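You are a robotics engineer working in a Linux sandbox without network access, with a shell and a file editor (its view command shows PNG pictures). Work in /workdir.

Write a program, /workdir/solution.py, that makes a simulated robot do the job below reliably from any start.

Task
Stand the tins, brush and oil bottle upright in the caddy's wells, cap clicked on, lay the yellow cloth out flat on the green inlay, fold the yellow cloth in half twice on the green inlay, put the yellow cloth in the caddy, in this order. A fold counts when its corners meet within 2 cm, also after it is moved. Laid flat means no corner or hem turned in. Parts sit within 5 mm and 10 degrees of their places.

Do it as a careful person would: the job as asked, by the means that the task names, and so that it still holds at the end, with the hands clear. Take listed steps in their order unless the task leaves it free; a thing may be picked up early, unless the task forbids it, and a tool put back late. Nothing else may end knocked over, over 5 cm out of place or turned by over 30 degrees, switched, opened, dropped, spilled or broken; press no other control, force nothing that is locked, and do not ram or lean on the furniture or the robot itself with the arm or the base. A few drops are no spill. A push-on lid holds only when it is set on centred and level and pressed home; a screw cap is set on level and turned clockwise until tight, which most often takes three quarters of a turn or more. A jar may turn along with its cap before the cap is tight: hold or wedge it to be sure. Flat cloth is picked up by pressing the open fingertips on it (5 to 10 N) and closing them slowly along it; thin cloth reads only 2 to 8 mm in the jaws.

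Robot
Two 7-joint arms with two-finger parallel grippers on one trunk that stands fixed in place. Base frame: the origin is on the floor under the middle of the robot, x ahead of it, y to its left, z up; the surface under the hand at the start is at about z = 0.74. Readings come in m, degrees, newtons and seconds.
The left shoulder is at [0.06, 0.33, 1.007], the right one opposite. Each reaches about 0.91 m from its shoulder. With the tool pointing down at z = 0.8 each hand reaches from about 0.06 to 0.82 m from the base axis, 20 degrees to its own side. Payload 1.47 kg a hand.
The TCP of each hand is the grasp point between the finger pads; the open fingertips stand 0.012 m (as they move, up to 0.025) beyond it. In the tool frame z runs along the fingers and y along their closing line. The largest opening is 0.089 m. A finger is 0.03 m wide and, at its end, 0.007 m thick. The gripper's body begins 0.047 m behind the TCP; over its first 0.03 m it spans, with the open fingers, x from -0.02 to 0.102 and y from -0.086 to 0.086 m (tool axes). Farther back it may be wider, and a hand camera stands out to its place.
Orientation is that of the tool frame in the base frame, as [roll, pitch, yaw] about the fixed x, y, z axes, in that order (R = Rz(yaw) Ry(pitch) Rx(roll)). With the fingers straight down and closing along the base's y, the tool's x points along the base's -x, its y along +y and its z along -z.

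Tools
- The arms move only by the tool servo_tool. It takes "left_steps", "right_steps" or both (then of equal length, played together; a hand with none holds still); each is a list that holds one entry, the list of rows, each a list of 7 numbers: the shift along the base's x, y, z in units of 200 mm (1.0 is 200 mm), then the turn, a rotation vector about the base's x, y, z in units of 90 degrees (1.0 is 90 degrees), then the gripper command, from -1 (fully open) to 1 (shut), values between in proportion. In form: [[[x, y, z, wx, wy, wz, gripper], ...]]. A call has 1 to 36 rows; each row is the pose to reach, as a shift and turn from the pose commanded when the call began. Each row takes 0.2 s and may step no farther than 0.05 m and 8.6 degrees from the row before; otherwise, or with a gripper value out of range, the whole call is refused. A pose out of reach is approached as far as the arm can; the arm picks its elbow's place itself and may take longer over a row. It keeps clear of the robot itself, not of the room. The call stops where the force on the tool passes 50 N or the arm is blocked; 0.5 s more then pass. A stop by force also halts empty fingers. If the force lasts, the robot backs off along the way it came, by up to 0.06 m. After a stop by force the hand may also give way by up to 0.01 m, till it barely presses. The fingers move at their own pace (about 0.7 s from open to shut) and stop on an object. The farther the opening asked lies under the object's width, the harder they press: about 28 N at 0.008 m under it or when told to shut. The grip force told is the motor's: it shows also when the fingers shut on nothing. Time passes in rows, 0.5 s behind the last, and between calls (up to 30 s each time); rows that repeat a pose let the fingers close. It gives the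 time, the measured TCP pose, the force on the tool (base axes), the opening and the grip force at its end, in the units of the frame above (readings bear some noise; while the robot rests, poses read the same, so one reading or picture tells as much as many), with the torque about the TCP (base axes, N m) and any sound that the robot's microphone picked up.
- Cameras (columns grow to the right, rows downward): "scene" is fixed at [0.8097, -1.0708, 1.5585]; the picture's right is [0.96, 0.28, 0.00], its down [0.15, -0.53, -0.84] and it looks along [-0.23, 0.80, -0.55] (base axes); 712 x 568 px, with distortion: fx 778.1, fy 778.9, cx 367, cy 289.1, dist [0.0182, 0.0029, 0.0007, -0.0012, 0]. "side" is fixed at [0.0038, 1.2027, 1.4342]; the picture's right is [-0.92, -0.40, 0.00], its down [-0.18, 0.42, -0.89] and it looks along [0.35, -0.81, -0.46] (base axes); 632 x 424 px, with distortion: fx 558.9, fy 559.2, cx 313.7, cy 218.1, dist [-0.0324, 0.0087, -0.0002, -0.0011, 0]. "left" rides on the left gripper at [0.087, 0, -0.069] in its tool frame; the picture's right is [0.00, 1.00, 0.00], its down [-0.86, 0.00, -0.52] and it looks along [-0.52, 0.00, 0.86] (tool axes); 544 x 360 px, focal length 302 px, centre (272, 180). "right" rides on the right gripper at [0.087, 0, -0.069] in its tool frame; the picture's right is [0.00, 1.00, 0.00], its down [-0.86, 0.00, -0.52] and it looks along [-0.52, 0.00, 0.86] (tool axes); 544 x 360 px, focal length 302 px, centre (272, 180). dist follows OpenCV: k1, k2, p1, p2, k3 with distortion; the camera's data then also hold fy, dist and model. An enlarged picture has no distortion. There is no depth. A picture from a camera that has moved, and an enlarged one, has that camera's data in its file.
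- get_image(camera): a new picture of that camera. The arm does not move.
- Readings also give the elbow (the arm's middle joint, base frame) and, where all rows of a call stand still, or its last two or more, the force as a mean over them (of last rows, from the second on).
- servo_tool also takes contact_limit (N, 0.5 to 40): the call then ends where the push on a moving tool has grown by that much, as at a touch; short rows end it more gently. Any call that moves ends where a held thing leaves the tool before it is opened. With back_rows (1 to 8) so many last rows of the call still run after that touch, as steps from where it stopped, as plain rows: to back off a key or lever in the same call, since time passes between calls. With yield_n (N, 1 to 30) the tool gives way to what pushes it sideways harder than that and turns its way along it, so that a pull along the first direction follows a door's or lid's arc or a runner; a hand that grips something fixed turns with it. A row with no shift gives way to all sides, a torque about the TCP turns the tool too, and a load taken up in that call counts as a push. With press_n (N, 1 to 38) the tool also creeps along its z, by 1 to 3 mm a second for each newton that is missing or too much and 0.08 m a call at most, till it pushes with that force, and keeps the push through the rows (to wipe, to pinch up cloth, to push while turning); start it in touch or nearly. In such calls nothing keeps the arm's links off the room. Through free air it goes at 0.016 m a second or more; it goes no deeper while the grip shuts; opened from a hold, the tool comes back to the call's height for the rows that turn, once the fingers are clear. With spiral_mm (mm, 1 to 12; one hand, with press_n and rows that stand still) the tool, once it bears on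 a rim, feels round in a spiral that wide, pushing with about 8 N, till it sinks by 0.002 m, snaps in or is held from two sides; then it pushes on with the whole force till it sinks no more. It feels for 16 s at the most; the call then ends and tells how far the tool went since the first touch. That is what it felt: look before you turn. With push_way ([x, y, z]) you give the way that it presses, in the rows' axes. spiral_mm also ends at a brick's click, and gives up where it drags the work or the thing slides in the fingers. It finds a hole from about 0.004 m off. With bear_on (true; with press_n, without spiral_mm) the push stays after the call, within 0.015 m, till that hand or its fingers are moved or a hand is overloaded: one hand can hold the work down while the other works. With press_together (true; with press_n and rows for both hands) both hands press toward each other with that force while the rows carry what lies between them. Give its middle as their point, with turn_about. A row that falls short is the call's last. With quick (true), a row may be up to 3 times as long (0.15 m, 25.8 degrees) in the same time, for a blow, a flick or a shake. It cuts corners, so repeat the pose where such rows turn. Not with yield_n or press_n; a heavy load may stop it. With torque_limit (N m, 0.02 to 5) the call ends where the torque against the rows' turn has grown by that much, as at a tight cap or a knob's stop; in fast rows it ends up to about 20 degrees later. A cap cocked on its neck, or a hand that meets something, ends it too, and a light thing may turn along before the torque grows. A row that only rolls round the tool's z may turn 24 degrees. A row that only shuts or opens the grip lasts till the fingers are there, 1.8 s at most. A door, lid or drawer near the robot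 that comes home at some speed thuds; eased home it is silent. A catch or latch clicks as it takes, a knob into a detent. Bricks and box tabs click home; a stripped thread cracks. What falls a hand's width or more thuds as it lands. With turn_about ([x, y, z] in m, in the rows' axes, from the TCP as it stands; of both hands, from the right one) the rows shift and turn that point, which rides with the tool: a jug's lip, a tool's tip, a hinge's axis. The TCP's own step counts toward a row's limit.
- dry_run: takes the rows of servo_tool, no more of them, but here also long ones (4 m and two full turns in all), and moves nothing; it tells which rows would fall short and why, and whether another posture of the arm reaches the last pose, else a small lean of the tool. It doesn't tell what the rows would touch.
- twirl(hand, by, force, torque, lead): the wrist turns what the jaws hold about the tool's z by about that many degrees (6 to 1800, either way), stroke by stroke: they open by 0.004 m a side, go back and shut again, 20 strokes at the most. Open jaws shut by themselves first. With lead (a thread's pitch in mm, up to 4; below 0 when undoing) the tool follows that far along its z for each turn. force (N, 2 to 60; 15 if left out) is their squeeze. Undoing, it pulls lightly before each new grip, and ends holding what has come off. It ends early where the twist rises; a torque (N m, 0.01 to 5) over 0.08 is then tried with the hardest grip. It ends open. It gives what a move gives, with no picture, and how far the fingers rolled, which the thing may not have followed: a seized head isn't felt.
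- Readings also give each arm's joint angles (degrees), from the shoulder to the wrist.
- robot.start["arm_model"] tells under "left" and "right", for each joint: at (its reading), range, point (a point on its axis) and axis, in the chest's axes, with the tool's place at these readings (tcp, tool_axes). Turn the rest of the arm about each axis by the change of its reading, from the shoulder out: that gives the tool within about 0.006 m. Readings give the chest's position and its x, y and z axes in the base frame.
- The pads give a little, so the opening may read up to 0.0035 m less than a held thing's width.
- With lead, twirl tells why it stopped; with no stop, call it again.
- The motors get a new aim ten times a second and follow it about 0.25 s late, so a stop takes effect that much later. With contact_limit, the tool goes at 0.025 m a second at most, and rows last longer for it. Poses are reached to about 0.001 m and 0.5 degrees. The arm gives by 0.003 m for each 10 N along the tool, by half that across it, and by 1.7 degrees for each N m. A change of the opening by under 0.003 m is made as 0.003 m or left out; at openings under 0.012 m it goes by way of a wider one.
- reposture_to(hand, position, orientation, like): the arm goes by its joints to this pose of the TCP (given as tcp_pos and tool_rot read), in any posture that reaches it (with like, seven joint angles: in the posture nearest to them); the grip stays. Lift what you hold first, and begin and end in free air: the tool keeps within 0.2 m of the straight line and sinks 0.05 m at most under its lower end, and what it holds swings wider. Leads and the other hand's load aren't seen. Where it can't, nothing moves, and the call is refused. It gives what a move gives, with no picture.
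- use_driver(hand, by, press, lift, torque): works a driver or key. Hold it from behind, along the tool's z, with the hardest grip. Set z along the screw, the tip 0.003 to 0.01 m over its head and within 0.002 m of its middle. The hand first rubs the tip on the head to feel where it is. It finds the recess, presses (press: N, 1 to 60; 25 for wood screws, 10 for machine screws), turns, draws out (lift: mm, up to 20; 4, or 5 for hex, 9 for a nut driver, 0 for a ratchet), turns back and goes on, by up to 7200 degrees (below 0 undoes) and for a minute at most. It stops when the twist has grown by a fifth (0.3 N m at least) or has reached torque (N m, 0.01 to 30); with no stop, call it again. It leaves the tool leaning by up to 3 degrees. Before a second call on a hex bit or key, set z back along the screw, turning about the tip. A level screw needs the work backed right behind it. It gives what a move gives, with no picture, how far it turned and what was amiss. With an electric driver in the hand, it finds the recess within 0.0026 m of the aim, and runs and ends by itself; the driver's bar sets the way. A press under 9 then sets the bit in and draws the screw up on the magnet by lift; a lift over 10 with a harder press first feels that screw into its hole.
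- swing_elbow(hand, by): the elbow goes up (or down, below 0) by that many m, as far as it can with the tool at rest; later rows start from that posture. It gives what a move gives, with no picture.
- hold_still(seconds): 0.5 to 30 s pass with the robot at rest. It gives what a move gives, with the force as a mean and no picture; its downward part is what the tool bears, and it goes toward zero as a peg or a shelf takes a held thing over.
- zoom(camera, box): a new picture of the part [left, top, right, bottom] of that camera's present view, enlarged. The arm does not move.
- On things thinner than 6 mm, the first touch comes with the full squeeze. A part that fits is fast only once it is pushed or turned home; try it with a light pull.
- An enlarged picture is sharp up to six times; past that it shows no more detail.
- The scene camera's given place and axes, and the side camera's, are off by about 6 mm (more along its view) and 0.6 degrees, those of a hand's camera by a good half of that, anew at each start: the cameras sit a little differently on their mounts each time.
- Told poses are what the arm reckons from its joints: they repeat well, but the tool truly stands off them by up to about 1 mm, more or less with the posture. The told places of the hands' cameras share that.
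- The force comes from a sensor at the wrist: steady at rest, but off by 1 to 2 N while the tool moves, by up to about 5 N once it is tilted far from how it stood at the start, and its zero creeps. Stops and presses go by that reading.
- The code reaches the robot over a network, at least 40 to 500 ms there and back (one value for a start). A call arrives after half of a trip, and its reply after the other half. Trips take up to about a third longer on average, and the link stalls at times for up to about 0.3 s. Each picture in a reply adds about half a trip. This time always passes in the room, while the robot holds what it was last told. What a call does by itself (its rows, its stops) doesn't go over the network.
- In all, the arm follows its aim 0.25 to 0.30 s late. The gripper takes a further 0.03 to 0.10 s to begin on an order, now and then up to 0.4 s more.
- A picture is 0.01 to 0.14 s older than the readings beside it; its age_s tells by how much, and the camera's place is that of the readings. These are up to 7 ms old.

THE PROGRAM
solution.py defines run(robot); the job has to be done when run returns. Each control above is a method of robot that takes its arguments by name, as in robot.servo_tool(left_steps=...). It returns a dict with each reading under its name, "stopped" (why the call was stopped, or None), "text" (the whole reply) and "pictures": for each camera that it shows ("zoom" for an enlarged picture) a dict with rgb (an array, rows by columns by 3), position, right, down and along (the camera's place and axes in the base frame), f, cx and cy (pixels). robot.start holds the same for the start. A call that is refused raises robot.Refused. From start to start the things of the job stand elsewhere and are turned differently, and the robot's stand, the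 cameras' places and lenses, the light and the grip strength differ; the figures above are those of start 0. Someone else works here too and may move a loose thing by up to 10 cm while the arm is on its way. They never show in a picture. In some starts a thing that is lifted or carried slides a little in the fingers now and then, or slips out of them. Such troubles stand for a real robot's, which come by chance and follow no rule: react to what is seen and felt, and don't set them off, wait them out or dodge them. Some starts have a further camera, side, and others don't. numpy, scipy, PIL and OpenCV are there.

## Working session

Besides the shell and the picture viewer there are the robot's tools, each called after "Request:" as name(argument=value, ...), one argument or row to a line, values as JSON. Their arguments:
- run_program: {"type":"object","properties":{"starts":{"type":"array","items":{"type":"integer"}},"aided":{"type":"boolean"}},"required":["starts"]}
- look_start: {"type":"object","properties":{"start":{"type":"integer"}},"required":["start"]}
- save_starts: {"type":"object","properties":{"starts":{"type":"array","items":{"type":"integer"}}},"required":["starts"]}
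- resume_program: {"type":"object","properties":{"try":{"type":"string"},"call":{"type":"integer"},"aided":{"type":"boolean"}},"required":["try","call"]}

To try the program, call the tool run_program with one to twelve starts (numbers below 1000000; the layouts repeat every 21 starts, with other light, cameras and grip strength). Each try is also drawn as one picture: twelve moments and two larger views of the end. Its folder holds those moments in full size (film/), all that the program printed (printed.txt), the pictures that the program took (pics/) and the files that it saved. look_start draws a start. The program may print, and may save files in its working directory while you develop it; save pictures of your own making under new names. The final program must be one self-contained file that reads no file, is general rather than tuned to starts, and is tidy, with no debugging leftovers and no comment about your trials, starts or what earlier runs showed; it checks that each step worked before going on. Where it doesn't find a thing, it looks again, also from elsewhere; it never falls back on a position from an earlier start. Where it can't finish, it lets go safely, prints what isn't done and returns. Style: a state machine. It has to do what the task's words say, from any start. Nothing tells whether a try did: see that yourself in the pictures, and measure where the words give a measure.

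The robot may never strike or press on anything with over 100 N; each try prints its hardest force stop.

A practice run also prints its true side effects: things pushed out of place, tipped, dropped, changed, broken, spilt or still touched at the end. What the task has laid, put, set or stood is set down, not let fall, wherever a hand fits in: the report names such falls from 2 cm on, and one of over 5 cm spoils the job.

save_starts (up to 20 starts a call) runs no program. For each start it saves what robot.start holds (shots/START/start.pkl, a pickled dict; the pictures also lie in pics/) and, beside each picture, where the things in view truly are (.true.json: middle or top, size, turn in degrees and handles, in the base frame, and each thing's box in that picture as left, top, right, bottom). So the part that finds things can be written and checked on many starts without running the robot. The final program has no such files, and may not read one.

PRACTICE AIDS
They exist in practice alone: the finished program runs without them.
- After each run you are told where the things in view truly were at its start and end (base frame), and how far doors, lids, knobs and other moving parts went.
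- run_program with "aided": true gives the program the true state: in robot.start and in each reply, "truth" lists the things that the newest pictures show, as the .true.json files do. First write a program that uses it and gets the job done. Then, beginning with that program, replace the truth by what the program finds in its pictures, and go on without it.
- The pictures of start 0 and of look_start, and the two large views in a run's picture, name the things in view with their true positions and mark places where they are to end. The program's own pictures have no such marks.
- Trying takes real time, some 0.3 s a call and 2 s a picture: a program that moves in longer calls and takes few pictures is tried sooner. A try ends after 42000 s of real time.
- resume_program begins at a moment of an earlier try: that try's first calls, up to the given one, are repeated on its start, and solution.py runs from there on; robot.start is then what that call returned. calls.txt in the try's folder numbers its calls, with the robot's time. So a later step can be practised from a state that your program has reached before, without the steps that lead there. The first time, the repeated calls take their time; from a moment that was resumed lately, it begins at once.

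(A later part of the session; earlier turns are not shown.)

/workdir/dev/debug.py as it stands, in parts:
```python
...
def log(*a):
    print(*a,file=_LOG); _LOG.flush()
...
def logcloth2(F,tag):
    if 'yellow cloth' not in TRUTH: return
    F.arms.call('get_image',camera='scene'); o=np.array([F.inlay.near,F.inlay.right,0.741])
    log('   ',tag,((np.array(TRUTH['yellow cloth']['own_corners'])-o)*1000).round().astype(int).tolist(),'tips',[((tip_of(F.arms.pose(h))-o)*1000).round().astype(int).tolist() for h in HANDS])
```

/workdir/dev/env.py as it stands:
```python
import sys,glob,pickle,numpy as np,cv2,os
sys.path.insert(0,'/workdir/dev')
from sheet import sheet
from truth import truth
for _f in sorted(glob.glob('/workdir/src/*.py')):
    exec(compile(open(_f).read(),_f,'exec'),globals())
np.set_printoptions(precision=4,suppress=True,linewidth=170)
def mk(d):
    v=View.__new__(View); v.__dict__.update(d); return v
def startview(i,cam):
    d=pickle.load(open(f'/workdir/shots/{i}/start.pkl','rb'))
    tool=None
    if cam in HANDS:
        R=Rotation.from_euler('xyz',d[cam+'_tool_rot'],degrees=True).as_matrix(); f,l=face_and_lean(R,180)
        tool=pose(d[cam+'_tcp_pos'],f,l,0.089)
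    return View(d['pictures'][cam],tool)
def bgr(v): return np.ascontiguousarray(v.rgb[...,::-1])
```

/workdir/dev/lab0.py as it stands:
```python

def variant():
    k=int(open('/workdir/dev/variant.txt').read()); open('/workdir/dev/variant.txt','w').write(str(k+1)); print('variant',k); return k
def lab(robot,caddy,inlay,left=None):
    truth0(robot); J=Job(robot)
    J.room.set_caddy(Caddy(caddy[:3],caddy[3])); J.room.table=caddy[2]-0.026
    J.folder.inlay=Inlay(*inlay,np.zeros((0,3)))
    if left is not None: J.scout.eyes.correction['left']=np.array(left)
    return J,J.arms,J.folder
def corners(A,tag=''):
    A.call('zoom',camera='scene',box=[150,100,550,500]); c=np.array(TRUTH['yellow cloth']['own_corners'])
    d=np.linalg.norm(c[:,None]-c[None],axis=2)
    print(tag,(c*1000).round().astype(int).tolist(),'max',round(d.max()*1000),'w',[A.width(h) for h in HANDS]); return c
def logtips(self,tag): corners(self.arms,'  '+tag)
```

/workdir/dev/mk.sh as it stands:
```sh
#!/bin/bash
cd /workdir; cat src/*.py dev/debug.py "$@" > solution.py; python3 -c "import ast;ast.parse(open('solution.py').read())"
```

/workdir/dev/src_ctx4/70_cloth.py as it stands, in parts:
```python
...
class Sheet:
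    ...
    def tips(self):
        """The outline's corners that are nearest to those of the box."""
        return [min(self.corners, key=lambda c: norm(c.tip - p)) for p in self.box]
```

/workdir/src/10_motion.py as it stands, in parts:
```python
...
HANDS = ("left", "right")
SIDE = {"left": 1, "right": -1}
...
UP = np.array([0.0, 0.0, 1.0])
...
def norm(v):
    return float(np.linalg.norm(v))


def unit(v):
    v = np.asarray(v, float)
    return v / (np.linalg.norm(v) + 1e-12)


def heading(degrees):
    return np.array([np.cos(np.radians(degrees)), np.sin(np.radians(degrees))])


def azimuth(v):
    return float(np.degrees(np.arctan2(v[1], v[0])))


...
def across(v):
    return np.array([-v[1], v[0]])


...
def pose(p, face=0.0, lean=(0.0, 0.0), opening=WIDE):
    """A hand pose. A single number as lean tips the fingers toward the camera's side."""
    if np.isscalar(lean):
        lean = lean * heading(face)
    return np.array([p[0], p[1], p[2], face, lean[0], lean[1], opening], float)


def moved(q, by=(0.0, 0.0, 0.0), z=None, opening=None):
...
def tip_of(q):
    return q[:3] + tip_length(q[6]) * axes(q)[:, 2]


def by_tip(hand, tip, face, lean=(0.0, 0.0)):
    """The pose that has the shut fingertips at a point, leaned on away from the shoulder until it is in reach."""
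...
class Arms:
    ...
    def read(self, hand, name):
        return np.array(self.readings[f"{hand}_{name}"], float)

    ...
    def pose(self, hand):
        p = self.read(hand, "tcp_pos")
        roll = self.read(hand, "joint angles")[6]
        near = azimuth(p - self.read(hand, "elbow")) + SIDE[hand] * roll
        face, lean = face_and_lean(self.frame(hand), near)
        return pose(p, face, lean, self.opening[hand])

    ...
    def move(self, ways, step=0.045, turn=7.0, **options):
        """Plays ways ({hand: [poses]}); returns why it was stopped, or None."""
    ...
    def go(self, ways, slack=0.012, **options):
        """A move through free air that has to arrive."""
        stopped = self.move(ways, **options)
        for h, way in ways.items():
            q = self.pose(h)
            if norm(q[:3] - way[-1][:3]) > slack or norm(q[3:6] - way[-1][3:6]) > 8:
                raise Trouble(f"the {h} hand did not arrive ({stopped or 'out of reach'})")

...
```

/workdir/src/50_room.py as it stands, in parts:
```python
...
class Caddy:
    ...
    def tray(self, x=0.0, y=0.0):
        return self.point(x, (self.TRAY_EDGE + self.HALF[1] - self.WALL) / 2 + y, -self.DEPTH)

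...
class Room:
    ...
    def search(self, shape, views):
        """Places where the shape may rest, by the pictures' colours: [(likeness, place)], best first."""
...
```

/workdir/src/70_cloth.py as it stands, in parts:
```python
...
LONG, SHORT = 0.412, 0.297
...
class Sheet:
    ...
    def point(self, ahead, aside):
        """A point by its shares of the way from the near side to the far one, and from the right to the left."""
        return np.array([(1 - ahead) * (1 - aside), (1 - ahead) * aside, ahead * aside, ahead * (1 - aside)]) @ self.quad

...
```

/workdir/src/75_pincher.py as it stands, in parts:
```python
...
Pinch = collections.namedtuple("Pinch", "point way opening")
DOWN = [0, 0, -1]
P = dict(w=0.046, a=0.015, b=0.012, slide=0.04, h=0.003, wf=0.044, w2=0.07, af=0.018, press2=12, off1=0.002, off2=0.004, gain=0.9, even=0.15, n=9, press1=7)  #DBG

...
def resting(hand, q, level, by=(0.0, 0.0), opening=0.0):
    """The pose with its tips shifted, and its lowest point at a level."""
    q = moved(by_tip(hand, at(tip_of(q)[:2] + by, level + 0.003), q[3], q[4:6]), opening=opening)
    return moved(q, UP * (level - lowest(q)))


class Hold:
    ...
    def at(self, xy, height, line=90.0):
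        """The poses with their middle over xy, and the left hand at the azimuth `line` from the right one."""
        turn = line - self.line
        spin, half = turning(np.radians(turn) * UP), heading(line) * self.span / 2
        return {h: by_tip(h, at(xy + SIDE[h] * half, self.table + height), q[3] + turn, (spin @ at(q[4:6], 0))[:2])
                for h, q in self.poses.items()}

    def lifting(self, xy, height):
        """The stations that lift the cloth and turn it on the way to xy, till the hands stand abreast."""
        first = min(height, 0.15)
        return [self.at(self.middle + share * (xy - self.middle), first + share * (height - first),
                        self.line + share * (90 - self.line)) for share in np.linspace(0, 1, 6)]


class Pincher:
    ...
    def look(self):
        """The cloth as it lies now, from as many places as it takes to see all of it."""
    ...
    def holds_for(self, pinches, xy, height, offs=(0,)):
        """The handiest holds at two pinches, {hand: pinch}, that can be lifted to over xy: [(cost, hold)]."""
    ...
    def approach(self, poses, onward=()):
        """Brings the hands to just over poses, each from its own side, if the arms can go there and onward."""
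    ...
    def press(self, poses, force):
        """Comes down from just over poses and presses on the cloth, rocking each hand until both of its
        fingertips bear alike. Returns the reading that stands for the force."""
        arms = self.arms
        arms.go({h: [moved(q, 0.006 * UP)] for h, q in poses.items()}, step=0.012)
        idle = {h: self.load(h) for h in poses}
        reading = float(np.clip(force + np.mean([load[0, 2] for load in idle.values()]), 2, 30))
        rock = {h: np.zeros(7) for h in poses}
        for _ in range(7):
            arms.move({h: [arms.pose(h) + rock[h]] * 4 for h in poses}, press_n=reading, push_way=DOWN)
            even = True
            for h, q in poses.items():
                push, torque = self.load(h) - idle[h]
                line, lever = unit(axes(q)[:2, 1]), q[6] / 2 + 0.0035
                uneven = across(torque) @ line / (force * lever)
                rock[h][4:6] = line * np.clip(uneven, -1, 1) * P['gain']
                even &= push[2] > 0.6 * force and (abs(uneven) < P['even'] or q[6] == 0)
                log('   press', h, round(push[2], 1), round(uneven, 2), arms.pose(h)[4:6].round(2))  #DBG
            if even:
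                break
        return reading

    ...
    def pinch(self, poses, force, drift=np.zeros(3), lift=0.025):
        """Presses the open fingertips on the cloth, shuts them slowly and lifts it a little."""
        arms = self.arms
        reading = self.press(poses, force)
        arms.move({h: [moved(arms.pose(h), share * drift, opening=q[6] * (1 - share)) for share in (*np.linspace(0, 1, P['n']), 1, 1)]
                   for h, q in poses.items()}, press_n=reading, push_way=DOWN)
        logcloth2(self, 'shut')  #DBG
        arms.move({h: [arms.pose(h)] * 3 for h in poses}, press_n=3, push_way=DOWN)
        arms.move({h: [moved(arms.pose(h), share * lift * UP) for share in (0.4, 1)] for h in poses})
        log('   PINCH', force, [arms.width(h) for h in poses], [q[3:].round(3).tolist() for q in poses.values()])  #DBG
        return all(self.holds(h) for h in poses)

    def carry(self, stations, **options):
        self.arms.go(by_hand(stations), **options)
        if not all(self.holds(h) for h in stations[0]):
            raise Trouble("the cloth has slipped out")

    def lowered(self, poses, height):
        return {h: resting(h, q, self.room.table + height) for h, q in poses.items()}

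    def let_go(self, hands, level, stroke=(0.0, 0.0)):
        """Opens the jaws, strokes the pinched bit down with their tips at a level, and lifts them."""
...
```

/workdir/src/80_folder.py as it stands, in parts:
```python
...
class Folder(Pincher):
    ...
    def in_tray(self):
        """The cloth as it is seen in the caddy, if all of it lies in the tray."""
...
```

```bash
cd /workdir; cat > dev/lab1.py <<'EOF'
SETUPS={9:((0.54847,-0.27049,0.76515,0.274),(0.307,-0.129,0.294),[0.000112,-0.002063,0.003723,0.001051,-0.003527,0.000135]),
12:((0.59794,-0.31955,0.76724,-0.157),(0.357,-0.179,0.244),[-0.00145,0.002901,-0.003085,-0.006192,-0.000514,-0.001439]),
19:((0.64809,-0.1721,0.76537,0.01),(0.409,-0.031,0.392),[0.000491,0.000964,-0.003186,-0.003722,-0.003355,-0.003009]),
3:((0.64752,-0.32052,0.76429,0.256),(0.407,-0.179,0.242),[0.001617,0.00257,-0.003782,-0.003549,-0.000385,-0.007011]),
5:((0.6981,-0.3192,0.7654,-0.04),(0.457,-0.179,0.244),[-3.92e-03,3.06e-04,1.989e-03,-2.107e-03,-3e-05,2.891e-03]),
1:((0.6473,-0.1691,0.7665,0.25),(0.405,-0.029,0.396),[0.00064734,0.0013339,-0.00509462,-0.00711329,-0.00166853,-0.0012139])}
def job():
    k=int(open('/workdir/dev/variant.txt').read()); open('/workdir/dev/variant.txt','w').write(str(k+1))
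    return eval(open('/workdir/dev/jobs.txt').read().strip().split('\n')[k])
EOF
cat > dev/m2.py <<'EOF'
def run(robot):
    v=job(); P.update(v); log('JOB',v)
    J,A,F=lab(robot,*SETUPS[v['s']])
    for step in v['do']:
        sheet=F.look()
        {'1':F.fold_first,'2':F.fold_second,'s':F.stow,'r':F.spread}[step](sheet)
    if step=='s': log('tray',F.in_tray() is not None)
    else: F.look()
EOF
cat > dev/lg.py <<'EOF'
import sys,re,glob,numpy as np
# compact view of fold labs: draw-ins and final corners
for pat in sys.argv[1:]:
  for d in sorted(glob.glob('/workdir/runs/'+pat)):
    last=None; pr={'left':[],'right':[]}
    for l in open(d+'/log.txt').read().split('\n'):
        t=l.split()
        if not t: continue
        if t[0]=='JOB': print(d[14:],l[4:].replace("'",'').replace(' ',''))
        if t[0]=='press': pr[t[1]].append(t[3])
        if t[0]=='SHEET':
            c=np.array(eval(re.search(r' c (.*) pairs',l).group(1))); last=c
            D=np.linalg.norm(c[:,None]-c[None],axis=2)
            print(' ',' '.join(l.split(' short')[0].split()[1:]).replace(', ',','),str(c.tolist()).replace(' ',''),'pairs',round(D[0,3]),round(D[1,2]),'max',round(D.max()))
        if t[0] in('shut','pinched'):
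            c=np.array(eval(l.split(t[0])[1].split('tips')[0])); m=np.array(eval(l.split('tips')[1]))[:,:2]
            if t[0]=='shut':
                n=across=np.array([m[0,1]-m[1,1],m[1,0]-m[0,0]],float); n/=np.linalg.norm(n)
                dist=(c[:,:2]-m.mean(0))@n; d0=(last[:,:2]-m.mean(0))@n
                print('    uneven',','.join(pr['left']),'|',','.join(pr['right']),'drawn',(abs(d0)-abs(dist)).round().astype(int).tolist(),'left over',dist.round().astype(int).tolist()); pr={'left':[],'right':[]}
        if t[0] in ('TROUBLE','tray','PINCH'): print('   ',l.strip()[:44])
EOF
cat > dev/jobs.txt <<'EOF'
dict(s=9,do='12')
dict(s=12,do='12')
EOF
echo 0 > dev/variant.txt; dev/mk.sh dev/lab0.py dev/lab1.py dev/m2.py
```

```text
(no output)
```

Request:
resume_program(
  try="028_start9",
  call=87,
  aided=true,
)

```text
start 9: the program crashed; ended at 294 s after 36 calls; force stops 0; side effects: polishing cloth is still touched; picture: runs/030_start9/film.png
truly, at the start (base frame, m): polish tin middle [0.358, -0.185, 0.762], turned -168.0 degrees; wax tin middle [0.33, -0.364, 0.762], turned 113.0 degrees; oil bottle middle [0.333, -0.301, 0.782], turned 73.0 degrees; dusting brush middle [0.463, -0.07, 0.748], turned 13.0 degrees; black bottle cap middle [0.326, -0.44, 0.749], turned 136.0 degrees; yellow cloth middle [0.486, 0.041, 0.757], its own corners [[0.405, 0.061, 0.741], [0.372, 0.008, 0.762], [0.581, -0.027, 0.741], [0.606, 0.154, 0.742]], 31% lying open; green inlay top [0.588, 0.227, 0.74], turned -90.0 degrees; caddy top [0.548, -0.238, 0.745], turned -90.0 degrees; caddy middle [0.548, -0.27, 0.753], turned -90.0 degrees
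truly, at the end (base frame, m): polish tin middle [0.358, -0.185, 0.762], turned -168.0 degrees; wax tin middle [0.33, -0.364, 0.762], turned 113.0 degrees; oil bottle middle [0.333, -0.301, 0.782], turned 73.0 degrees; dusting brush middle [0.545, -0.433, 0.748], turned -85.0 degrees; black bottle cap middle [0.326, -0.44, 0.749], turned 136.0 degrees; yellow cloth middle [0.247, 0.146, 0.769], its own corners [[0.235, 0.062, 0.691], [0.253, 0.056, 0.7], [0.238, 0.067, 0.671], [0.228, 0.054, 0.706]], 7% lying open; green inlay top [0.588, 0.227, 0.74], turned -90.0 degrees; caddy top [0.548, -0.238, 0.745], turned -90.0 degrees; blue t-shirt middle [0.495, 0.382, 0.762], its own corners (two of the hem, then the upper outer ends) [[0.444, 0.359, 0.743], [0.499, 0.388, 0.742], [0.527, 0.32, 0.741], [0.451, 0.497, 0.741]], the middle of its top edge [0.54, 0.417, 0.742], 22% lying open
Traceback (most recent call last):
  File "solution.py", line 2227, in run
    {'1':F.fold_first,'2':F.fold_second,'s':F.stow,'r':F.spread}[step](sheet)
    ~~~~~~~~~~~~~~~~~~~~~~~~~~~~~~~~~~~~~~~~~~~~~~~~~~~~~~~~~~~~~~~~~~^^^^^^^
  File "solution.py", line 1943, in fold_second
    self.fold(far + aside, near + aside, P['w2'], P['press2'], (SHORT - P['w2']) / 2, True)
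    ~~~~~~~~~^^^^^^^^^^^^^^^^^^^^^^^^^^^^^^^^^^^^^^^^^^^^^^^^^^^^^^^^^^^^^^^^^^^^^^^^^^^^^^
  File "solution.py", line 1921, in fold
    self.carry([hold.at(hold.middle, hang + 0.03, hold.line)] + hold.lifting(before, hang + 0.03)[1:]
    ~~~~~~~~~~^^^^^^^^^^^^^^^^^^^^^^^^^^^^^^^^^^^^^^^^^^^^^^^^^^^^^^^^^^^^^^^^^^^^^^^^^^^^^^^^^^^^^^^
  File "solution.py", line 1714, in carry
    self.arms.go(by_hand(stations), **options)
    ~~~~~~~~~~~~^^^^^^^^^^^^^^^^^^^^^^^^^^^^^^
  File "solution.py", line 296, in go
    raise Trouble(f"the {h} hand did not arrive ({stopped or 'out of reach'})")
<run_path>.Trouble: the left hand did not arrive (out of reach)
```

Request:
resume_program(
  try="028_start12",
  call=159,
  aided=true,
)

```text
start 12: the program ran to its end; ended at 412 s after 44 calls; force stops 0; side effects: none; picture: runs/031_start12/film.png
truly, at the start (base frame, m): polish tin middle [0.385, -0.22, 0.762], turned 150.0 degrees; wax tin middle [0.411, -0.302, 0.762], turned 77.0 degrees; oil bottle middle [0.401, -0.422, 0.782], turned -117.0 degrees; dusting brush middle [0.476, -0.115, 0.748], turned -3.0 degrees; black bottle cap middle [0.35, -0.312, 0.749], turned 123.0 degrees; yellow cloth middle [0.622, -0.017, 0.757], its own corners [[0.582, 0.045, 0.741], [0.517, 0.008, 0.762], [0.657, -0.16, 0.742], [0.693, 0.071, 0.755]], 26% lying open; green inlay top [0.638, 0.177, 0.74], turned -90.0 degrees; caddy top [0.598, -0.288, 0.745], turned -90.0 degrees; caddy middle [0.598, -0.32, 0.753], turned -90.0 degrees
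truly, at the end (base frame, m): polish tin middle [0.385, -0.22, 0.762], turned 150.0 degrees; wax tin middle [0.411, -0.302, 0.762], turned 77.0 degrees; oil bottle middle [0.401, -0.422, 0.782], turned -117.0 degrees; dusting brush middle [0.595, -0.486, 0.748], turned -14.0 degrees; black bottle cap middle [0.35, -0.312, 0.749], turned 123.0 degrees; yellow cloth middle [0.597, -0.048, 0.746], its own corners [[0.523, 0.048, 0.742], [0.501, 0.027, 0.743], [0.492, 0.021, 0.749], [0.5, 0.01, 0.741]], 28% lying open; green inlay top [0.638, 0.177, 0.74], turned -90.0 degrees; caddy top [0.598, -0.288, 0.745], turned -90.0 degrees; caddy middle [0.598, -0.32, 0.753], turned -90.0 degrees
```

```bash
cd /workdir; python dev/lg.py '03[01]*'
```

```text
030_start9 {s:9,do:12}
  k0 area 1.001 L [415,415] W [293,294] [[43,369,0],[30,74,0],[433,46,10],[458,336,0]] pairs 416 404 max 506
    uneven 0.79,0.1 | -0.59,-0.02 drawn [23, 18, 14, 13] left over [-179, -184, 188, 201]
    PINCH 7 [0.0024, 0.0024] [[-92.685, -0.0, -0
  k1 area 0.524 L [203,210] W [318,301] [[41,356,0],[29,63,2],[32,34,0],[17,322,15]] pairs 44 29 max 322
    uneven 0.15 | -0.1 drawn [34, 44, 42, 34] left over [-120, 95, 126, -87]
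    PINCH 12 [0.0036, 0.0108] [[1.464, -11.996, 
031_start12 {s:12,do:12}
  k0 area 1.009 L [413,414] W [300,295] [[424,60,2],[427,351,0],[11,363,5],[13,69,9]] pairs 411 416 max 512
    uneven 0.32,0.13 | -0.37,-0.03 drawn [17, 17, 19, 17] left over [193, 193, -187, -184]
    PINCH 7 [0.0024, 0.0024] [[-90.48, -0.0, -0.
  k1 area 0.521 L [209,211] W [301,301] [[30,44,0],[26,341,4],[24,347,7],[30,55,13]] pairs 17 7 max 303
    uneven -0.15,-0.01,-0.01,-0.05 | 0.27,0.15,0.15,0.11 drawn [46, 21, 28, 43] left over [113, -117, -116, 105]
    PINCH 12 [0.0038, 0.0035] [[0.742, -11.999, 
  k2 area 0.284 L [216,214] W [178,148] [[166,227,1],[144,206,2],[135,200,8],[143,189,0]] pairs 44 12 max 44
```

```bash
cd /workdir; cat dev/kv.py | head -40; ls runs/030_start9/pics | head -30; grep -n "pinched\|shut\|press " runs/030_start9/log.txt | cut -c1-200 | head -12; python dev/kv.py '03[01]*' 'look' 3 520
```

```text
"""kv.py RUNGLOB TAGREGEX cols cell : sheet of kept pictures"""
exec(open('/workdir/dev/env.py').read())
import re
def loadk(f):
    (vs,o),t=pickle.load(open(f,'rb')); return [mk(v) for v in vs],o,t
def render(f,cell=0.002,marks=True):
    vs,(x0,y0),t=loadk(f)
    if '_j_' in f:
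        return cv2.resize(bgr(vs[0])[:,92:452],(int(0.5/cell),)*2,interpolation=cv2.INTER_AREA)
    if '_s_' in f:
        v=vs[0]; pts=np.array([[x0+x,y0+y,z] for x in (-0.1,0.45) for y in (-0.1,0.36) for z in (0.66,1.1)])
        u=v.project(pts); a=np.maximum(u.min(0).astype(int),0); b=u.max(0).astype(int)
        im=bgr(v)[a[1]:b[1],a[0]:b[0]]; s=0.5/cell/max(im.shape[:2])*1.0
        return cv2.resize(im,None,fx=s,fy=s,interpolation=cv2.INTER_AREA)
    plan=Plan((x0-0.02,y0-0.06),(x0+0.48,y0+0.44),cell)
    im=np.zeros((*plan.shape,3),np.uint8)
    for v in vs[::-1]:
        l,ok=plan.lay(v,0.742); im[ok]=l[ok][:,::-1]
    if t and marks:
        for k,c in enumerate(t['own_corners']):
            p=plan.index(vs[0].on_level(vs[0].project(c),0.742))
            cv2.circle(im,(int(p[1]),int(p[0])),3,(255,0,255) if k<2 else (255,255,0),1)
    return np.ascontiguousarray(im[::-1,::-1])
if __name__=='__main__':
    F=[];L=[]
    for d in sorted(glob.glob(f'/workdir/runs/{sys.argv[1]}')):
        for f in sorted(glob.glob(d+'/k*.pkl')):
            if re.search(sys.argv[2],os.path.basename(f)):
                F.append(render(f,float(sys.argv[4]) if len(sys.argv)>4 else 0.002)); L.append(d.split('start')[-1]+':'+os.path.basename(f)[1:-4])
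    sheet(F,int(sys.argv[3]) if len(sys.argv)>3 else 7,'/workdir/dev/a.png',1,L)
113_left.json
113_left.png
116_left.json
116_left.png
118_left.json
118_left.png
127_scene.json
127_scene.png
130_scene.json
130_scene.png
138_left.json
138_left.png
140_left.json
140_left.png
148_scene.json
148_scene.png
151_scene.json
151_scene.png
16:   press left 7.5 0.79 [ 0.19 -0.31]
17:   press right 7.9 -0.59 [ 0.2  -0.01]
19:   press left 6.8 0.1 [-0.1  -0.09]
20:   press right 6.1 -0.02 [-0.01 -0.1 ]
23:    shut [[66, 373, 0], [48, 79, 0], [419, 45, 10], [445, 338, 0]] tips [[244, 337, 1], [232, 81, 1]]
28:    pinched [[75, 379, 0], [46, 85, 0], [412, 42, 10], [446, 333, 0]] tips [[243, 337, 25], [230, 80, 24]]
45:   press left 7.9 0.15 [-11.4  -0.3]
46:   press right 11.8 -0.1 [6.38 0.79]
49:    shut [[34, 322, 0], [19, 107, 1], [24, 76, 0], [13, 288, 15]] tips [[204, 204, 3], [52, 202, -37]]
54:    pinched [[40, 323, 0], [28, 103, 1], [33, 70, 0], [20, 291, 14]] tips [[200, 203, 28], [50, 204, 3]]Traceback (most recent call last):
  File "/workdir/dev/kv.py", line 29, in <module>
    F.append(render(f,float(sys.argv[4]) if len(sys.argv)>4 else 0.002)); L.append(d.split('start')[-1]+':'+os.path.basename(f)[1:-4])
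             ~~~~~~^^^^^^^^^^^^^^^^^^^^^^^^^^^^^^^^^^^^^^^^^^^^^^^^^^^^
  File "/workdir/dev/kv.py", line 18, in render
    l,ok=plan.lay(v,0.742); im[ok]=l[ok][:,::-1]
         ~~~~~~~~^^^^^^^^^
  File "/workdir/src/20_camera.py", line 130, in lay
    return view.sample(view.rgb, points), view.sees(points)
           ~~~~~~~~~~~^^^^^^^^^^^^^^^^^^
  File "/workdir/src/20_camera.py", line 68, in sample
    return cv2.remap(image, u, None, cv2.INTER_LINEAR)
           ~~~~~~~~~^^^^^^^^^^^^^^^^^^^^^^^^^^^^^^^^^^
cv2.error: OpenCV(4.12.0) /io/opencv/modules/imgproc/src/imgwarp.cpp:1703: error: (-215:Assertion failed) !_map1.empty() in function 'remap'
```

View /workdir/dev/a.png

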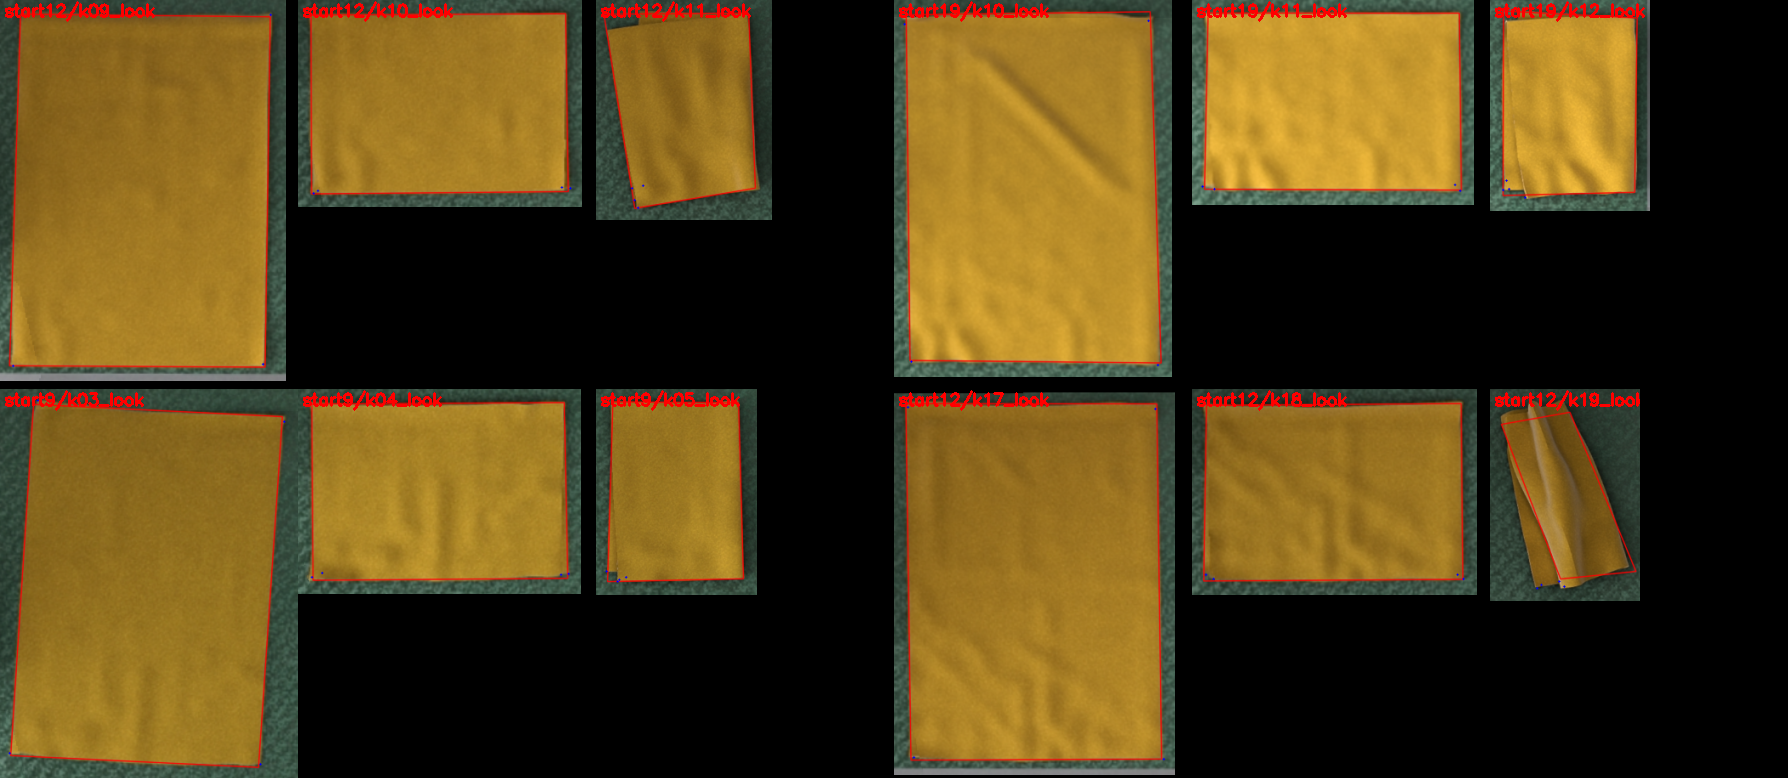

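```bash
cd /workdir; sed -n 40,60p runs/030_start9/log.txt | cut -c1-420; python dev/kv.py '03[01]*' 'look' 5 0.0013
```

```text
#27 dry_run t=None real1 every row is in reach
#28 servo_tool t=236.4 real6  n15 L[0.5123, 0.074, 0.7899][1, -12, 0] F[0.0, 0.2, 0.0] w0.0699 g0.1 n15 R[0.3516, 0.0696, 0.7871][1, 6, 0] F[0.2, 0.4, -0.2] w0.0711 g0.1
   FOLD line 1.5 [0.4315 0.072 ] 0.155
#29 servo_tool t=237.8 real4  n3 L[0.5129, 0.0739, 0.7674][1, -12, 0] F[-0.7, 0.1, 3.6] w0.0705 g0.7 n3 R[0.353, 0.0699, 0.7651][1, 6, 0] F[0.0, 0.4, -0.1] w0.0711 g0.1
#30 servo_tool t=239.9 real12 {'press_n': 13.75, 'push_way': [0, 0, -1]} n4 L[0.5142, 0.0741, 0.7621][1, -11, 0] F[-2.6, 0.4, 11.5] w0.0711 g3.8 n4 R[0.3539, 0.0731, 0.7605][2, 6, 1] F[0.7, 0.7, 11.7] w0.0717 g4.8
   press left 7.9 0.15 [-11.4  -0.3]
   press right 11.8 -0.1 [6.38 0.79]
#31 servo_tool t=281.2 real294 {'press_n': 13.75, 'push_way': [0, 0, -1]} n11 L[0.5156, 0.0751, 0.7682][1, -11, 0] F[-1.5, 1.4, 13.5] w0.0075 g2.6 n11 R[0.3562, 0.0727, 0.7286][1, 6, 0] F[2.3, -0.5, 13.9] w0.0753 g8.1
#32 get_image t=None real3 {'camera': 'scene'}
    shut [[34, 322, 0], [19, 107, 1], [24, 76, 0], [13, 288, 15]] tips [[204, 204, 3], [52, 202, -37]]
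#33 servo_tool t=283.4 real16 {'press_n': 3, 'push_way': [0, 0, -1]} n3 L[0.5136, 0.0744, 0.7688][1, -12, 0] F[0.2, 0.3, 2.9] w0.0036 g23.8 n3 R[0.3545, 0.0722, 0.7328][2, 6, 0] F[2.0, 0.9, 8.6] w0.0729 g9.6
#34 servo_tool t=286.2 real20  n2 L[0.5119, 0.0745, 0.7927][1, -12, 0] F[-0.8, 0.0, -0.3] w0.0036 g24.2 n2 R[0.3545, 0.0743, 0.7679][2, 6, 1] F[-2.3, -4.5, 32.0] w0.0108 g7.4
   PINCH 12 [0.0036, 0.0108] [[1.464, -11.996, -0.307, 0.07], [1.464, 5.998, 0.153, 0.07]]
#35 get_image t=None real2 {'camera': 'scene'}
    pinched [[40, 323, 0], [28, 103, 1], [33, 70, 0], [20, 291, 14]] tips [[200, 203, 28], [50, 204, 3]]
#36 servo_tool t=293.5 real43  n32 L[0.2472, 0.2229, 0.8523][90, 0, -12] F[-0.6, -2.1, -0.7] w0.0036 g23.2 n32 R[0.2457, 0.0577, 0.8294][90, 1, 6] F[0.1, 2.9, 0.2] w0.0048 g7.3 | left hand out of reach, approached as far as the arm can: row 29 (row 29: the arm would meet the robot's body; short by 0.009 m and 0.0 degrees)
```

View /workdir/dev/a.png

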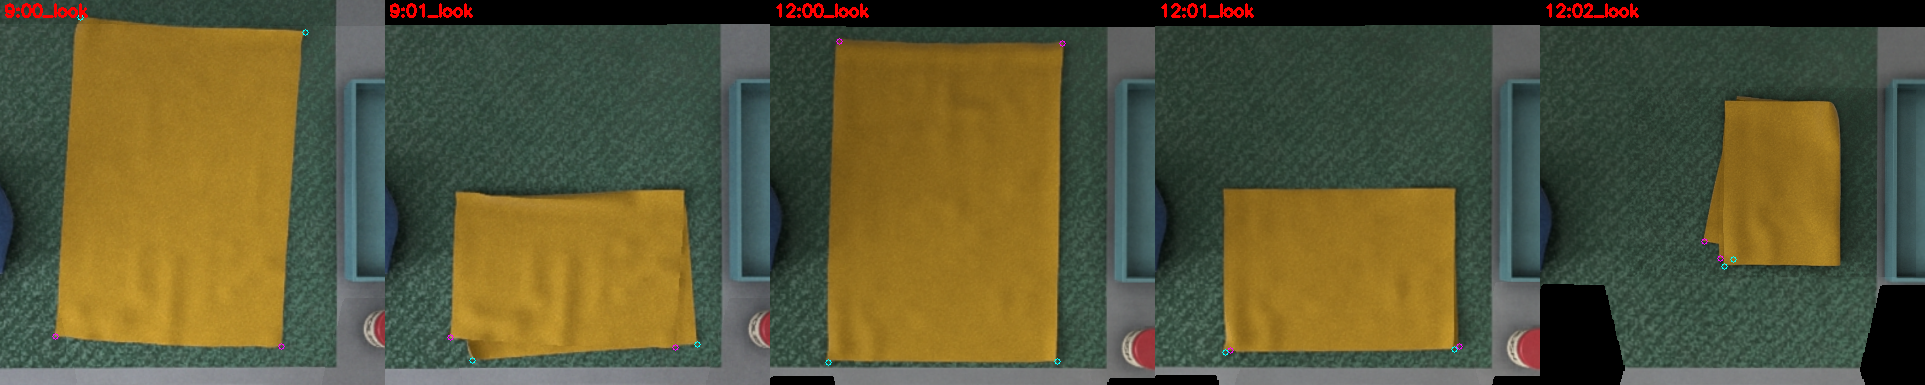

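```bash
cd /workdir; cat > dev/lq.py <<'EOF'
import sys,re,glob,numpy as np
# per fold: offset of each hand from the material middle, predicted (pinched) and final mismatch
def rel(c,tips):
    u=tips[0]-tips[1]; u=u/np.linalg.norm(u); n=np.array([u[1],-u[0]]); d=c[:,:2]-tips[1]
    return d@n,d@u
for pat in sys.argv[1:]:
  for d in sorted(glob.glob('/workdir/runs/'+pat)):
    last=None; pend=None
    for l in open(d+'/log.txt').read().split('\n'):
        t=l.split()
        if not t: continue
        if t[0]=='SHEET' and ' c ' in l:
            c=np.array(eval(re.search(r' c (.*) pairs',l).group(1)))
            if pend is not None:
                kind,s,groups=pend
                if kind==1: s+=' final '+' '.join(str((c[b]-c[a])[:2].tolist()) for a,b in groups)
                else: s+=' final '+str((c[groups]-c.mean(0))[:,:2].round().astype(int).tolist()).replace(' ','')+f' max {np.linalg.norm(c[:,None]-c[None],axis=2).max():.0f}'
                print(d[14:],s); pend=None
            last=c; area=float(t[3])
        if t[0]=='pinched':
            c=np.array(eval(l.split(t[0])[1].split('tips')[0])); m=np.array(eval(l.split('tips')[1]))[:,:2].astype(float)
            n0,u0=rel(last,m); n1,u1=rel(c,m)
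            if area>0.8:
                o=np.argsort(-u0); groups=[sorted(g,key=lambda i:n0[i]) for g in (o[:2],o[2:])]
                pend=(1,'F1 '+' | '.join(f'off {-(n0[a]+n0[b])/2:.0f} len {n0[b]-n0[a]:.0f} drawn {n1[a]-n0[a]:.0f},{n0[b]-n1[b]:.0f} left {-n1[a]:.0f},{n1[b]:.0f} du {u1[b]-u1[a]:.0f}' for a,b in groups),groups)
            else:
                o=np.lexsort((last[:,2],n0>0))
                pend=(2,f'F2 n0 {n0[o].round().astype(int).tolist()} left {n1[o].round().astype(int).tolist()} u {u1[o].round().astype(int).tolist()}',o)
EOF
python dev/lq.py '028*' '03*'; ls dev/e*.py dev/l?.py | xargs grep -n "^def " | cut -c1-80 | head -50
```

```text
028_start12 F1 off -3 len 416 drawn 16,24 left 189,187 du -8 | off -5 len 411 drawn 14,24 left 187,186 du -8 final [3, -5] [-1, -10]
028_start12 F2 n0 [-139, -144, 158, 148] left [-108, -111, 115, 107] u [-30, -33, -24, -22] final [[-6,3],[-14,-1],[8,6],[12,-7]] max 28
028_start12 F1 off -3 len 412 drawn 18,22 left 185,187 du 7 | off -1 len 412 drawn 17,21 left 188,186 du 10 final [5, 9] [5, 7]
028_start12 F2 n0 [-146, -137, 157, 150] left [-114, -103, 130, 123] u [-17, -23, -15, -11] final [[0,11],[-4,16],[-2,-16],[4,-10]] max 35
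028_start19 F1 off 6 len 397 drawn 16,22 left 188,171 du 12 | off 3 len 405 drawn 16,22 left 190,177 du 11 final [3, 14] [7, 6]
028_start19 F2 n0 [-151, -137, 152, 146] left [-116, -83, 113, 109] u [-23, -28, -28, -23] final [[-1,9],[-10,-17],[0,2],[10,5]] max 32
028_start3 F1 off -4 len 411 drawn 15,24 left 186,185 du -2 | off -5 len 411 drawn 13,24 left 187,187 du 3 final [-1, 2] [3, -2]
028_start9 F1 off -7 len 416 drawn 16,24 left 185,191 du -10 | off -1 len 404 drawn 16,19 left 185,184 du -7 final [5, -12] [1, -9]
028_start9 F2 n0 [-135, -147, 155, 146] left [-109, -109, 125, 113] u [-23, -29, -17, -18] final [[-3,-2],[-5,0],[7,13],[0,-10]] max 24
030_start9 F1 off -7 len 416 drawn 31,12 left 170,203 du -27 | off -3 len 404 drawn 15,21 left 184,184 du -24 final [-24, -34] [3, -29]
031_start12 F1 off -4 len 416 drawn 16,24 left 188,188 du -7 | off -7 len 411 drawn 14,24 left 185,188 du -7 final [2, -6] [0, -11]
031_start12 F2 n0 [-140, -146, 157, 146] left [-110, -109, 118, 109] u [-24, -29, -24, -19] final [[-3,0],[-12,-6],[19,22],[-4,-16]] max 44
dev/e1.py:1:def run(robot):
dev/e2.py:1:def run(robot):
dev/e3.py:1:def run(robot):
dev/e4.py:1:def run(robot):
dev/e5.py:1:def run(robot):
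dev/e6.py:3:def logtruth(shape,place):
dev/e6.py:6:def run(robot):
dev/e7.py:2:def experiment(self):
dev/e8.py:2:def oracle(sheet):
dev/e8.py:11:def run(robot):
dev/e9.py:2:def skip_parts(J):
dev/e9.py:22:def run(robot):
dev/env.py:8:def mk(d):
dev/env.py:10:def startview(i,cam):
dev/env.py:17:def bgr(v): return np.ascontiguousarray(v.rgb[...,::-1])
dev/l1.py:1:def run(robot):
dev/l2.py:1:def fold2(self, ends, length, opening, spine, tail):
dev/l2.py:19:def run(robot):
dev/l3.py:1:def trial(A,F,hand,xy,way,w,press,last,rows=8,lean=0,tag=''):
dev/l3.py:15:def run(robot):
dev/l4.py:1:def peek(F,p,tag):
dev/l4.py:4:def run(robot):
dev/l5.py:1:def fold2(self, ends, length, opening, spine, tail):
dev/l5.py:19:def dab(A,F,hand,xy,face,press=7):
dev/l5.py:24:def lowdrag(A,F,spine,way,inner,outer,press,lift):
dev/l5.py:39:def run(robot):
dev/l6.py:1:def run(robot):
dev/l7.py:1:def round_(F,sheet,mode,b,w=0.046,inward=0):
dev/l7.py:29:def run(robot):
dev/l8.py:1:def smooth(F,sheet,style):
dev/l8.py:26:def run(robot):
dev/lq.py:3:def rel(c,tips):
```

```bash
cd /workdir; python - <<'EOF'
s=open('src/75_pincher.py').read()
s=s.replace("arms.go({h: [moved(q, 0.006 * UP)] for h, q in poses.items()}, step=0.012)\n        idle","arms.go({h: [moved(q, 0.013 * UP)] for h, q in poses.items()}, step=0.012)\n        idle")
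s=s.replace("        rock = {h: np.zeros(7) for h in poses}\n","        rock = {h: np.zeros(7) for h in poses}\n        arms.move({h: [moved(q, 0.005 * UP)] for h, q in poses.items()})\n")
s=s.replace("off1=0.002, off2=0.004,","off1=-0.002, off2=0.0,").replace("press2=12","press2=10")
s=s.replace("        logcloth2(self, 'shut')  #DBG\n","")
open('src/75_pincher.py','w').write(s)
EOF
cat > dev/m3.py <<'EOF'
def fold_second(self, sheet):
    near, far = sheet.point(0, 0.5), sheet.point(1, 0.5); inlay=self.inlay; line=unit(far-near); w=P['w2']
    pinches = {"left": Pinch(far - P['af'] * line, azimuth(across(line)), w), "right": Pinch(near + P['af'] * line, azimuth(across(line)), w)}
    hang=(SHORT-w)/2; mode=P['mode']; x=self.room.caddy.tray()[0]
    if mode=='drape':
        hold=next(h for _,h in self.holds_for(pinches,(near+far)/2,0.15) if self.approach(h.poses))
    else:
        y=inlay.right+0.27; before=np.array([inlay.near-0.05,y])
        hold=next(h for _,h in self.holds_for(pinches,before,hang+0.03) if self.approach(h.poses,h.lifting(before,hang+0.03)))
    self.pinch(hold.poses,P['press2']); logcloth2(self,'pinched')
    if mode=='drape':
        top=P.get('top',0.135); y=inlay.right+0.33
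        def st(dy,z,lean=0):
            poses=hold.at(np.array([x,y-dy]),z,0)
            return {h:by_tip(h,tip_of(q),q[3],q[4:6]+(0,lean)) for h,q in poses.items()}
        L=P.get('lean2',0)
        self.carry([hold.at(hold.middle,0.17,hold.line),st(0,0.17,L),st(0,top,L)],step=0.025); logcloth2(self,'hung')
        way=[st(0.04,top-0.008,L),st(0.09,top-0.03,L),st(0.15,0.06,L/2),st(0.2,0.025),st(0.25,0.015)]
        last=way[-1]; stroke=(0,-0.02)
    else:
        low=0.06
        self.carry([hold.at(hold.middle, hang + 0.03, hold.line)] + hold.lifting(before, hang + 0.03)[1:] + [hold.at(before, low)] * 3, step=0.025)
        over = inlay.near - 0.02 + hang
        self.carry([hold.at(np.array([inlay.near + 0.2 * hang, y]), 0.6 * low), hold.at(np.array([over, y]), 0.025),hold.at(np.array([over+0.045, y]), 0.02)],step=0.02); logcloth2(self,'straight')
        R=0.165; centre=np.array([x-R,y-R])
        way=[hold.at(centre+R*heading(a)+0.07*heading(a-90),0.02,a) for a in range(90,-1,-10)]
        last=way[-1]; stroke=(0,-0.02)
    self.carry(way+[self.lowered(last,0.008)],step=0.02); logcloth2(self,'laid')
    self.let_go(HANDS,self.room.table+0.012,stroke)
Folder.fold_second=fold_second
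def square(self,sheet):
    arms, table = self.arms, self.room.table
    q=sheet.quad; row=unit(q[1]-q[0]+q[2]-q[3]); du=(q[2]+q[3]-q[0]-q[1])@row/2
    by=-du*P.get('sg',1.5)*row+0.003*unit(q[2]+q[3]-q[0]-q[1]); log('SQUARE',round(du*1000,1),(by*1000).round(1))
    spots={h:sheet.point(P.get('sa',0.95),0.5+0.43*SIDE[h]) for h in HANDS}
    ends = {h: resting(h, by_tip(h, at(spots[h] + by, table), 90 * SIDE[h]), table) for h in HANDS}
    poses = {h: moved(q, at(-by, 0)) for h, q in ends.items()}
    assert self.approach(poses, [ends])
    r=self.press(poses, 6)
    arms.move({h: [moved(arms.pose(h),at(by,0))] for h in HANDS}, step=0.004, press_n=r, push_way=DOWN)
    arms.move({h: [moved(arms.pose(h), 0.04 * UP)] for h in HANDS})
def run(robot):
    v=job(); P.update(v); log('JOB',v)
    J,A,F=lab(robot,*SETUPS[v['s']])
    for step in v['do']:
        sheet=F.look()
        {'1':F.fold_first,'2':F.fold_second,'s':F.stow,'r':F.spread,'q':lambda s:square(F,s)}[step](sheet)
    if step=='s': log('tray',F.in_tray() is not None)
    else: F.look()
EOF
cat > dev/lg.py <<'EOF'
import sys,re,glob,numpy as np
def S(x): return str(np.round(x).astype(int).tolist()).replace(' ','')
def spread(c): return round(np.linalg.norm(c[:,None]-c[None],axis=2).max())
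def state(c):
    D=np.linalg.norm(c[:,None]-c[None],axis=2)
    if D.max()>420:
        row=c[1,:2]-c[0,:2]+c[2,:2]-c[3,:2]; row=row/np.linalg.norm(row); row*=np.sign(row[1]); l=(c[2,:2]+c[3,:2]-c[0,:2]-c[1,:2])/2; l*=np.sign(l[0])
        return f'flat {S(c)} du {l@row:.0f}'
    if D.max()>120: return f'{S(c[0])}{S(c[1])} pairs {S(c[3]-c[0])} {S(c[2]-c[1])}'
    return f'{S(c.mean(0))} {S(c-c.mean(0))} MAX {spread(c)}'
for pat in sys.argv[1:]:
  for d in sorted(glob.glob('/workdir/runs/'+pat)):
    for l in open(d+'/log.txt').read().split('\n'):
        t=l.split()
        if not t: continue
        if t[0]=='JOB': print(d[14:],l[4:].replace("'",'').replace(' ',''))
        if t[0]=='SHEET' and ' c ' in l:
            c=np.array(eval(re.search(r' c (.*) pairs',l).group(1)))
            print(' ',t[1],t[3],''.join(t[4:10]),state(c))
        if t[0] in('pinched','hung','straight','laid'):
            c=np.array(eval(l.split(t[0])[1].split('tips')[0])); m=np.array(eval(l.split('tips')[1]))[:,:2].astype(float)
            if t[0]=='pinched':
                u=m[0]-m[1]; u/=np.linalg.norm(u); n=np.array([u[1],-u[0]]); e=c[:,:2]-m[1]
                print('    pinched n',S(e@n),'u',S(e@u))
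            else: print('   ',t[0],state(c))
        if t[0] in ('TROUBLE','tray','SQUARE'): print('   ',l.strip()[:100])
        if t[0]=='PINCH': print('   ',l.split('[[')[0].strip())
EOF
grep -n "^#\(2[0-9]\) " runs/031_start12/log.txt | cut -c1-50; sed -n 178,186p runs/031_start12/calls.txt
```

```text
31:#20 servo_tool t=350.8 real5  n23 L[0.4883, 0.0
32:#21 servo_tool t=351.7 real1  n1 L[0.4885, 0.00
33:#22 get_image t=None real1 {'camera': 'left'}
34:#23 servo_tool t=353.5 real1  n3 L[0.3685, 0.00
35:#24 get_image t=None real1 {'camera': 'left'}
38:#25 dry_run t=None real1 every row is in reach
39:#26 servo_tool t=358.2 real3  n15 L[0.5683, 0.0
41:#27 servo_tool t=359.4 real2  n2 L[0.5693, 0.02
42:#28 servo_tool t=360.9 real5 {'press_n': 12.7, 
45:#29 servo_tool t=362.4 real5 {'press_n': 12.7, 
178 345.3 s servo_tool
179 350.8 s servo_tool
180 351.7 s servo_tool
181 351.9 s get_image
182 353.5 s servo_tool
183 353.7 s get_image
184 354.4 s dry_run
185 358.2 s servo_tool
186 359.4 s servo_tool
```

```bash
cd /workdir; cat > dev/jobs.txt <<'EOF'
dict(s=12,do='qq1')
dict(s=12,do='2',mode='drape')
dict(s=12,do='2',mode='trailer')
EOF
echo 0 > dev/variant.txt; dev/mk.sh dev/lab0.py dev/lab1.py dev/m3.py
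```

```text
(no output)
```

Request:
resume_program(
  try="028_start12",
  call=159,
  aided=true,
)

```text
start 12: the program ran to its end; ended at 393 s after 48 calls; force stops 0; side effects: none; picture: runs/032_start12/film.png
truly, at the start (base frame, m): polish tin middle [0.385, -0.22, 0.762], turned 150.0 degrees; wax tin middle [0.411, -0.302, 0.762], turned 77.0 degrees; oil bottle middle [0.401, -0.422, 0.782], turned -117.0 degrees; dusting brush middle [0.476, -0.115, 0.748], turned -3.0 degrees; black bottle cap middle [0.35, -0.312, 0.749], turned 123.0 degrees; yellow cloth middle [0.622, -0.017, 0.757], its own corners [[0.582, 0.045, 0.741], [0.517, 0.008, 0.762], [0.657, -0.16, 0.742], [0.693, 0.071, 0.755]], 26% lying open; green inlay top [0.638, 0.177, 0.74], turned -90.0 degrees; caddy top [0.598, -0.288, 0.745], turned -90.0 degrees; caddy middle [0.598, -0.32, 0.753], turned -90.0 degrees
truly, at the end (base frame, m): polish tin middle [0.385, -0.22, 0.762], turned 150.0 degrees; wax tin middle [0.411, -0.302, 0.762], turned 77.0 degrees; oil bottle middle [0.401, -0.422, 0.782], turned -117.0 degrees; dusting brush middle [0.595, -0.486, 0.748], turned -14.0 degrees; black bottle cap middle [0.35, -0.312, 0.749], turned 123.0 degrees; yellow cloth middle [0.484, 0.019, 0.742], its own corners [[0.387, -0.133, 0.741], [0.386, 0.164, 0.743], [0.382, 0.169, 0.748], [0.387, -0.124, 0.752]], 51% lying open; green inlay top [0.638, 0.177, 0.74], turned -90.0 degrees; caddy top [0.598, -0.288, 0.745], turned -90.0 degrees; caddy middle [0.598, -0.32, 0.753], turned -90.0 degrees
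```

Request:
resume_program(
  try="031_start12",
  call=182,
  aided=true,
)

```text
start 12: the program ran to its end; ended at 406 s after 30 calls; force stops 0; side effects: none; picture: runs/033_start12/film.png
truly, at the start (base frame, m): polish tin middle [0.385, -0.22, 0.762], turned 150.0 degrees; wax tin middle [0.411, -0.302, 0.762], turned 77.0 degrees; oil bottle middle [0.401, -0.422, 0.782], turned -117.0 degrees; dusting brush middle [0.476, -0.115, 0.748], turned -3.0 degrees; black bottle cap middle [0.35, -0.312, 0.749], turned 123.0 degrees; yellow cloth middle [0.622, -0.017, 0.757], its own corners [[0.582, 0.045, 0.741], [0.517, 0.008, 0.762], [0.657, -0.16, 0.742], [0.693, 0.071, 0.755]], 26% lying open; green inlay top [0.638, 0.177, 0.74], turned -90.0 degrees; caddy top [0.598, -0.288, 0.745], turned -90.0 degrees; caddy middle [0.598, -0.32, 0.753], turned -90.0 degrees
truly, at the end (base frame, m): polish tin middle [0.385, -0.22, 0.762], turned 150.0 degrees; wax tin middle [0.411, -0.302, 0.762], turned 77.0 degrees; oil bottle middle [0.401, -0.422, 0.782], turned -117.0 degrees; dusting brush middle [0.595, -0.486, 0.748], turned -14.0 degrees; black bottle cap middle [0.35, -0.312, 0.749], turned 123.0 degrees; yellow cloth middle [0.597, -0.054, 0.746], its own corners [[0.517, 0.04, 0.75], [0.497, 0.016, 0.745], [0.491, 0.014, 0.751], [0.501, -0.024, 0.741]], 28% lying open; green inlay top [0.638, 0.177, 0.74], turned -90.0 degrees; caddy top [0.598, -0.288, 0.745], turned -90.0 degrees; caddy middle [0.598, -0.32, 0.753], turned -90.0 degrees
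```

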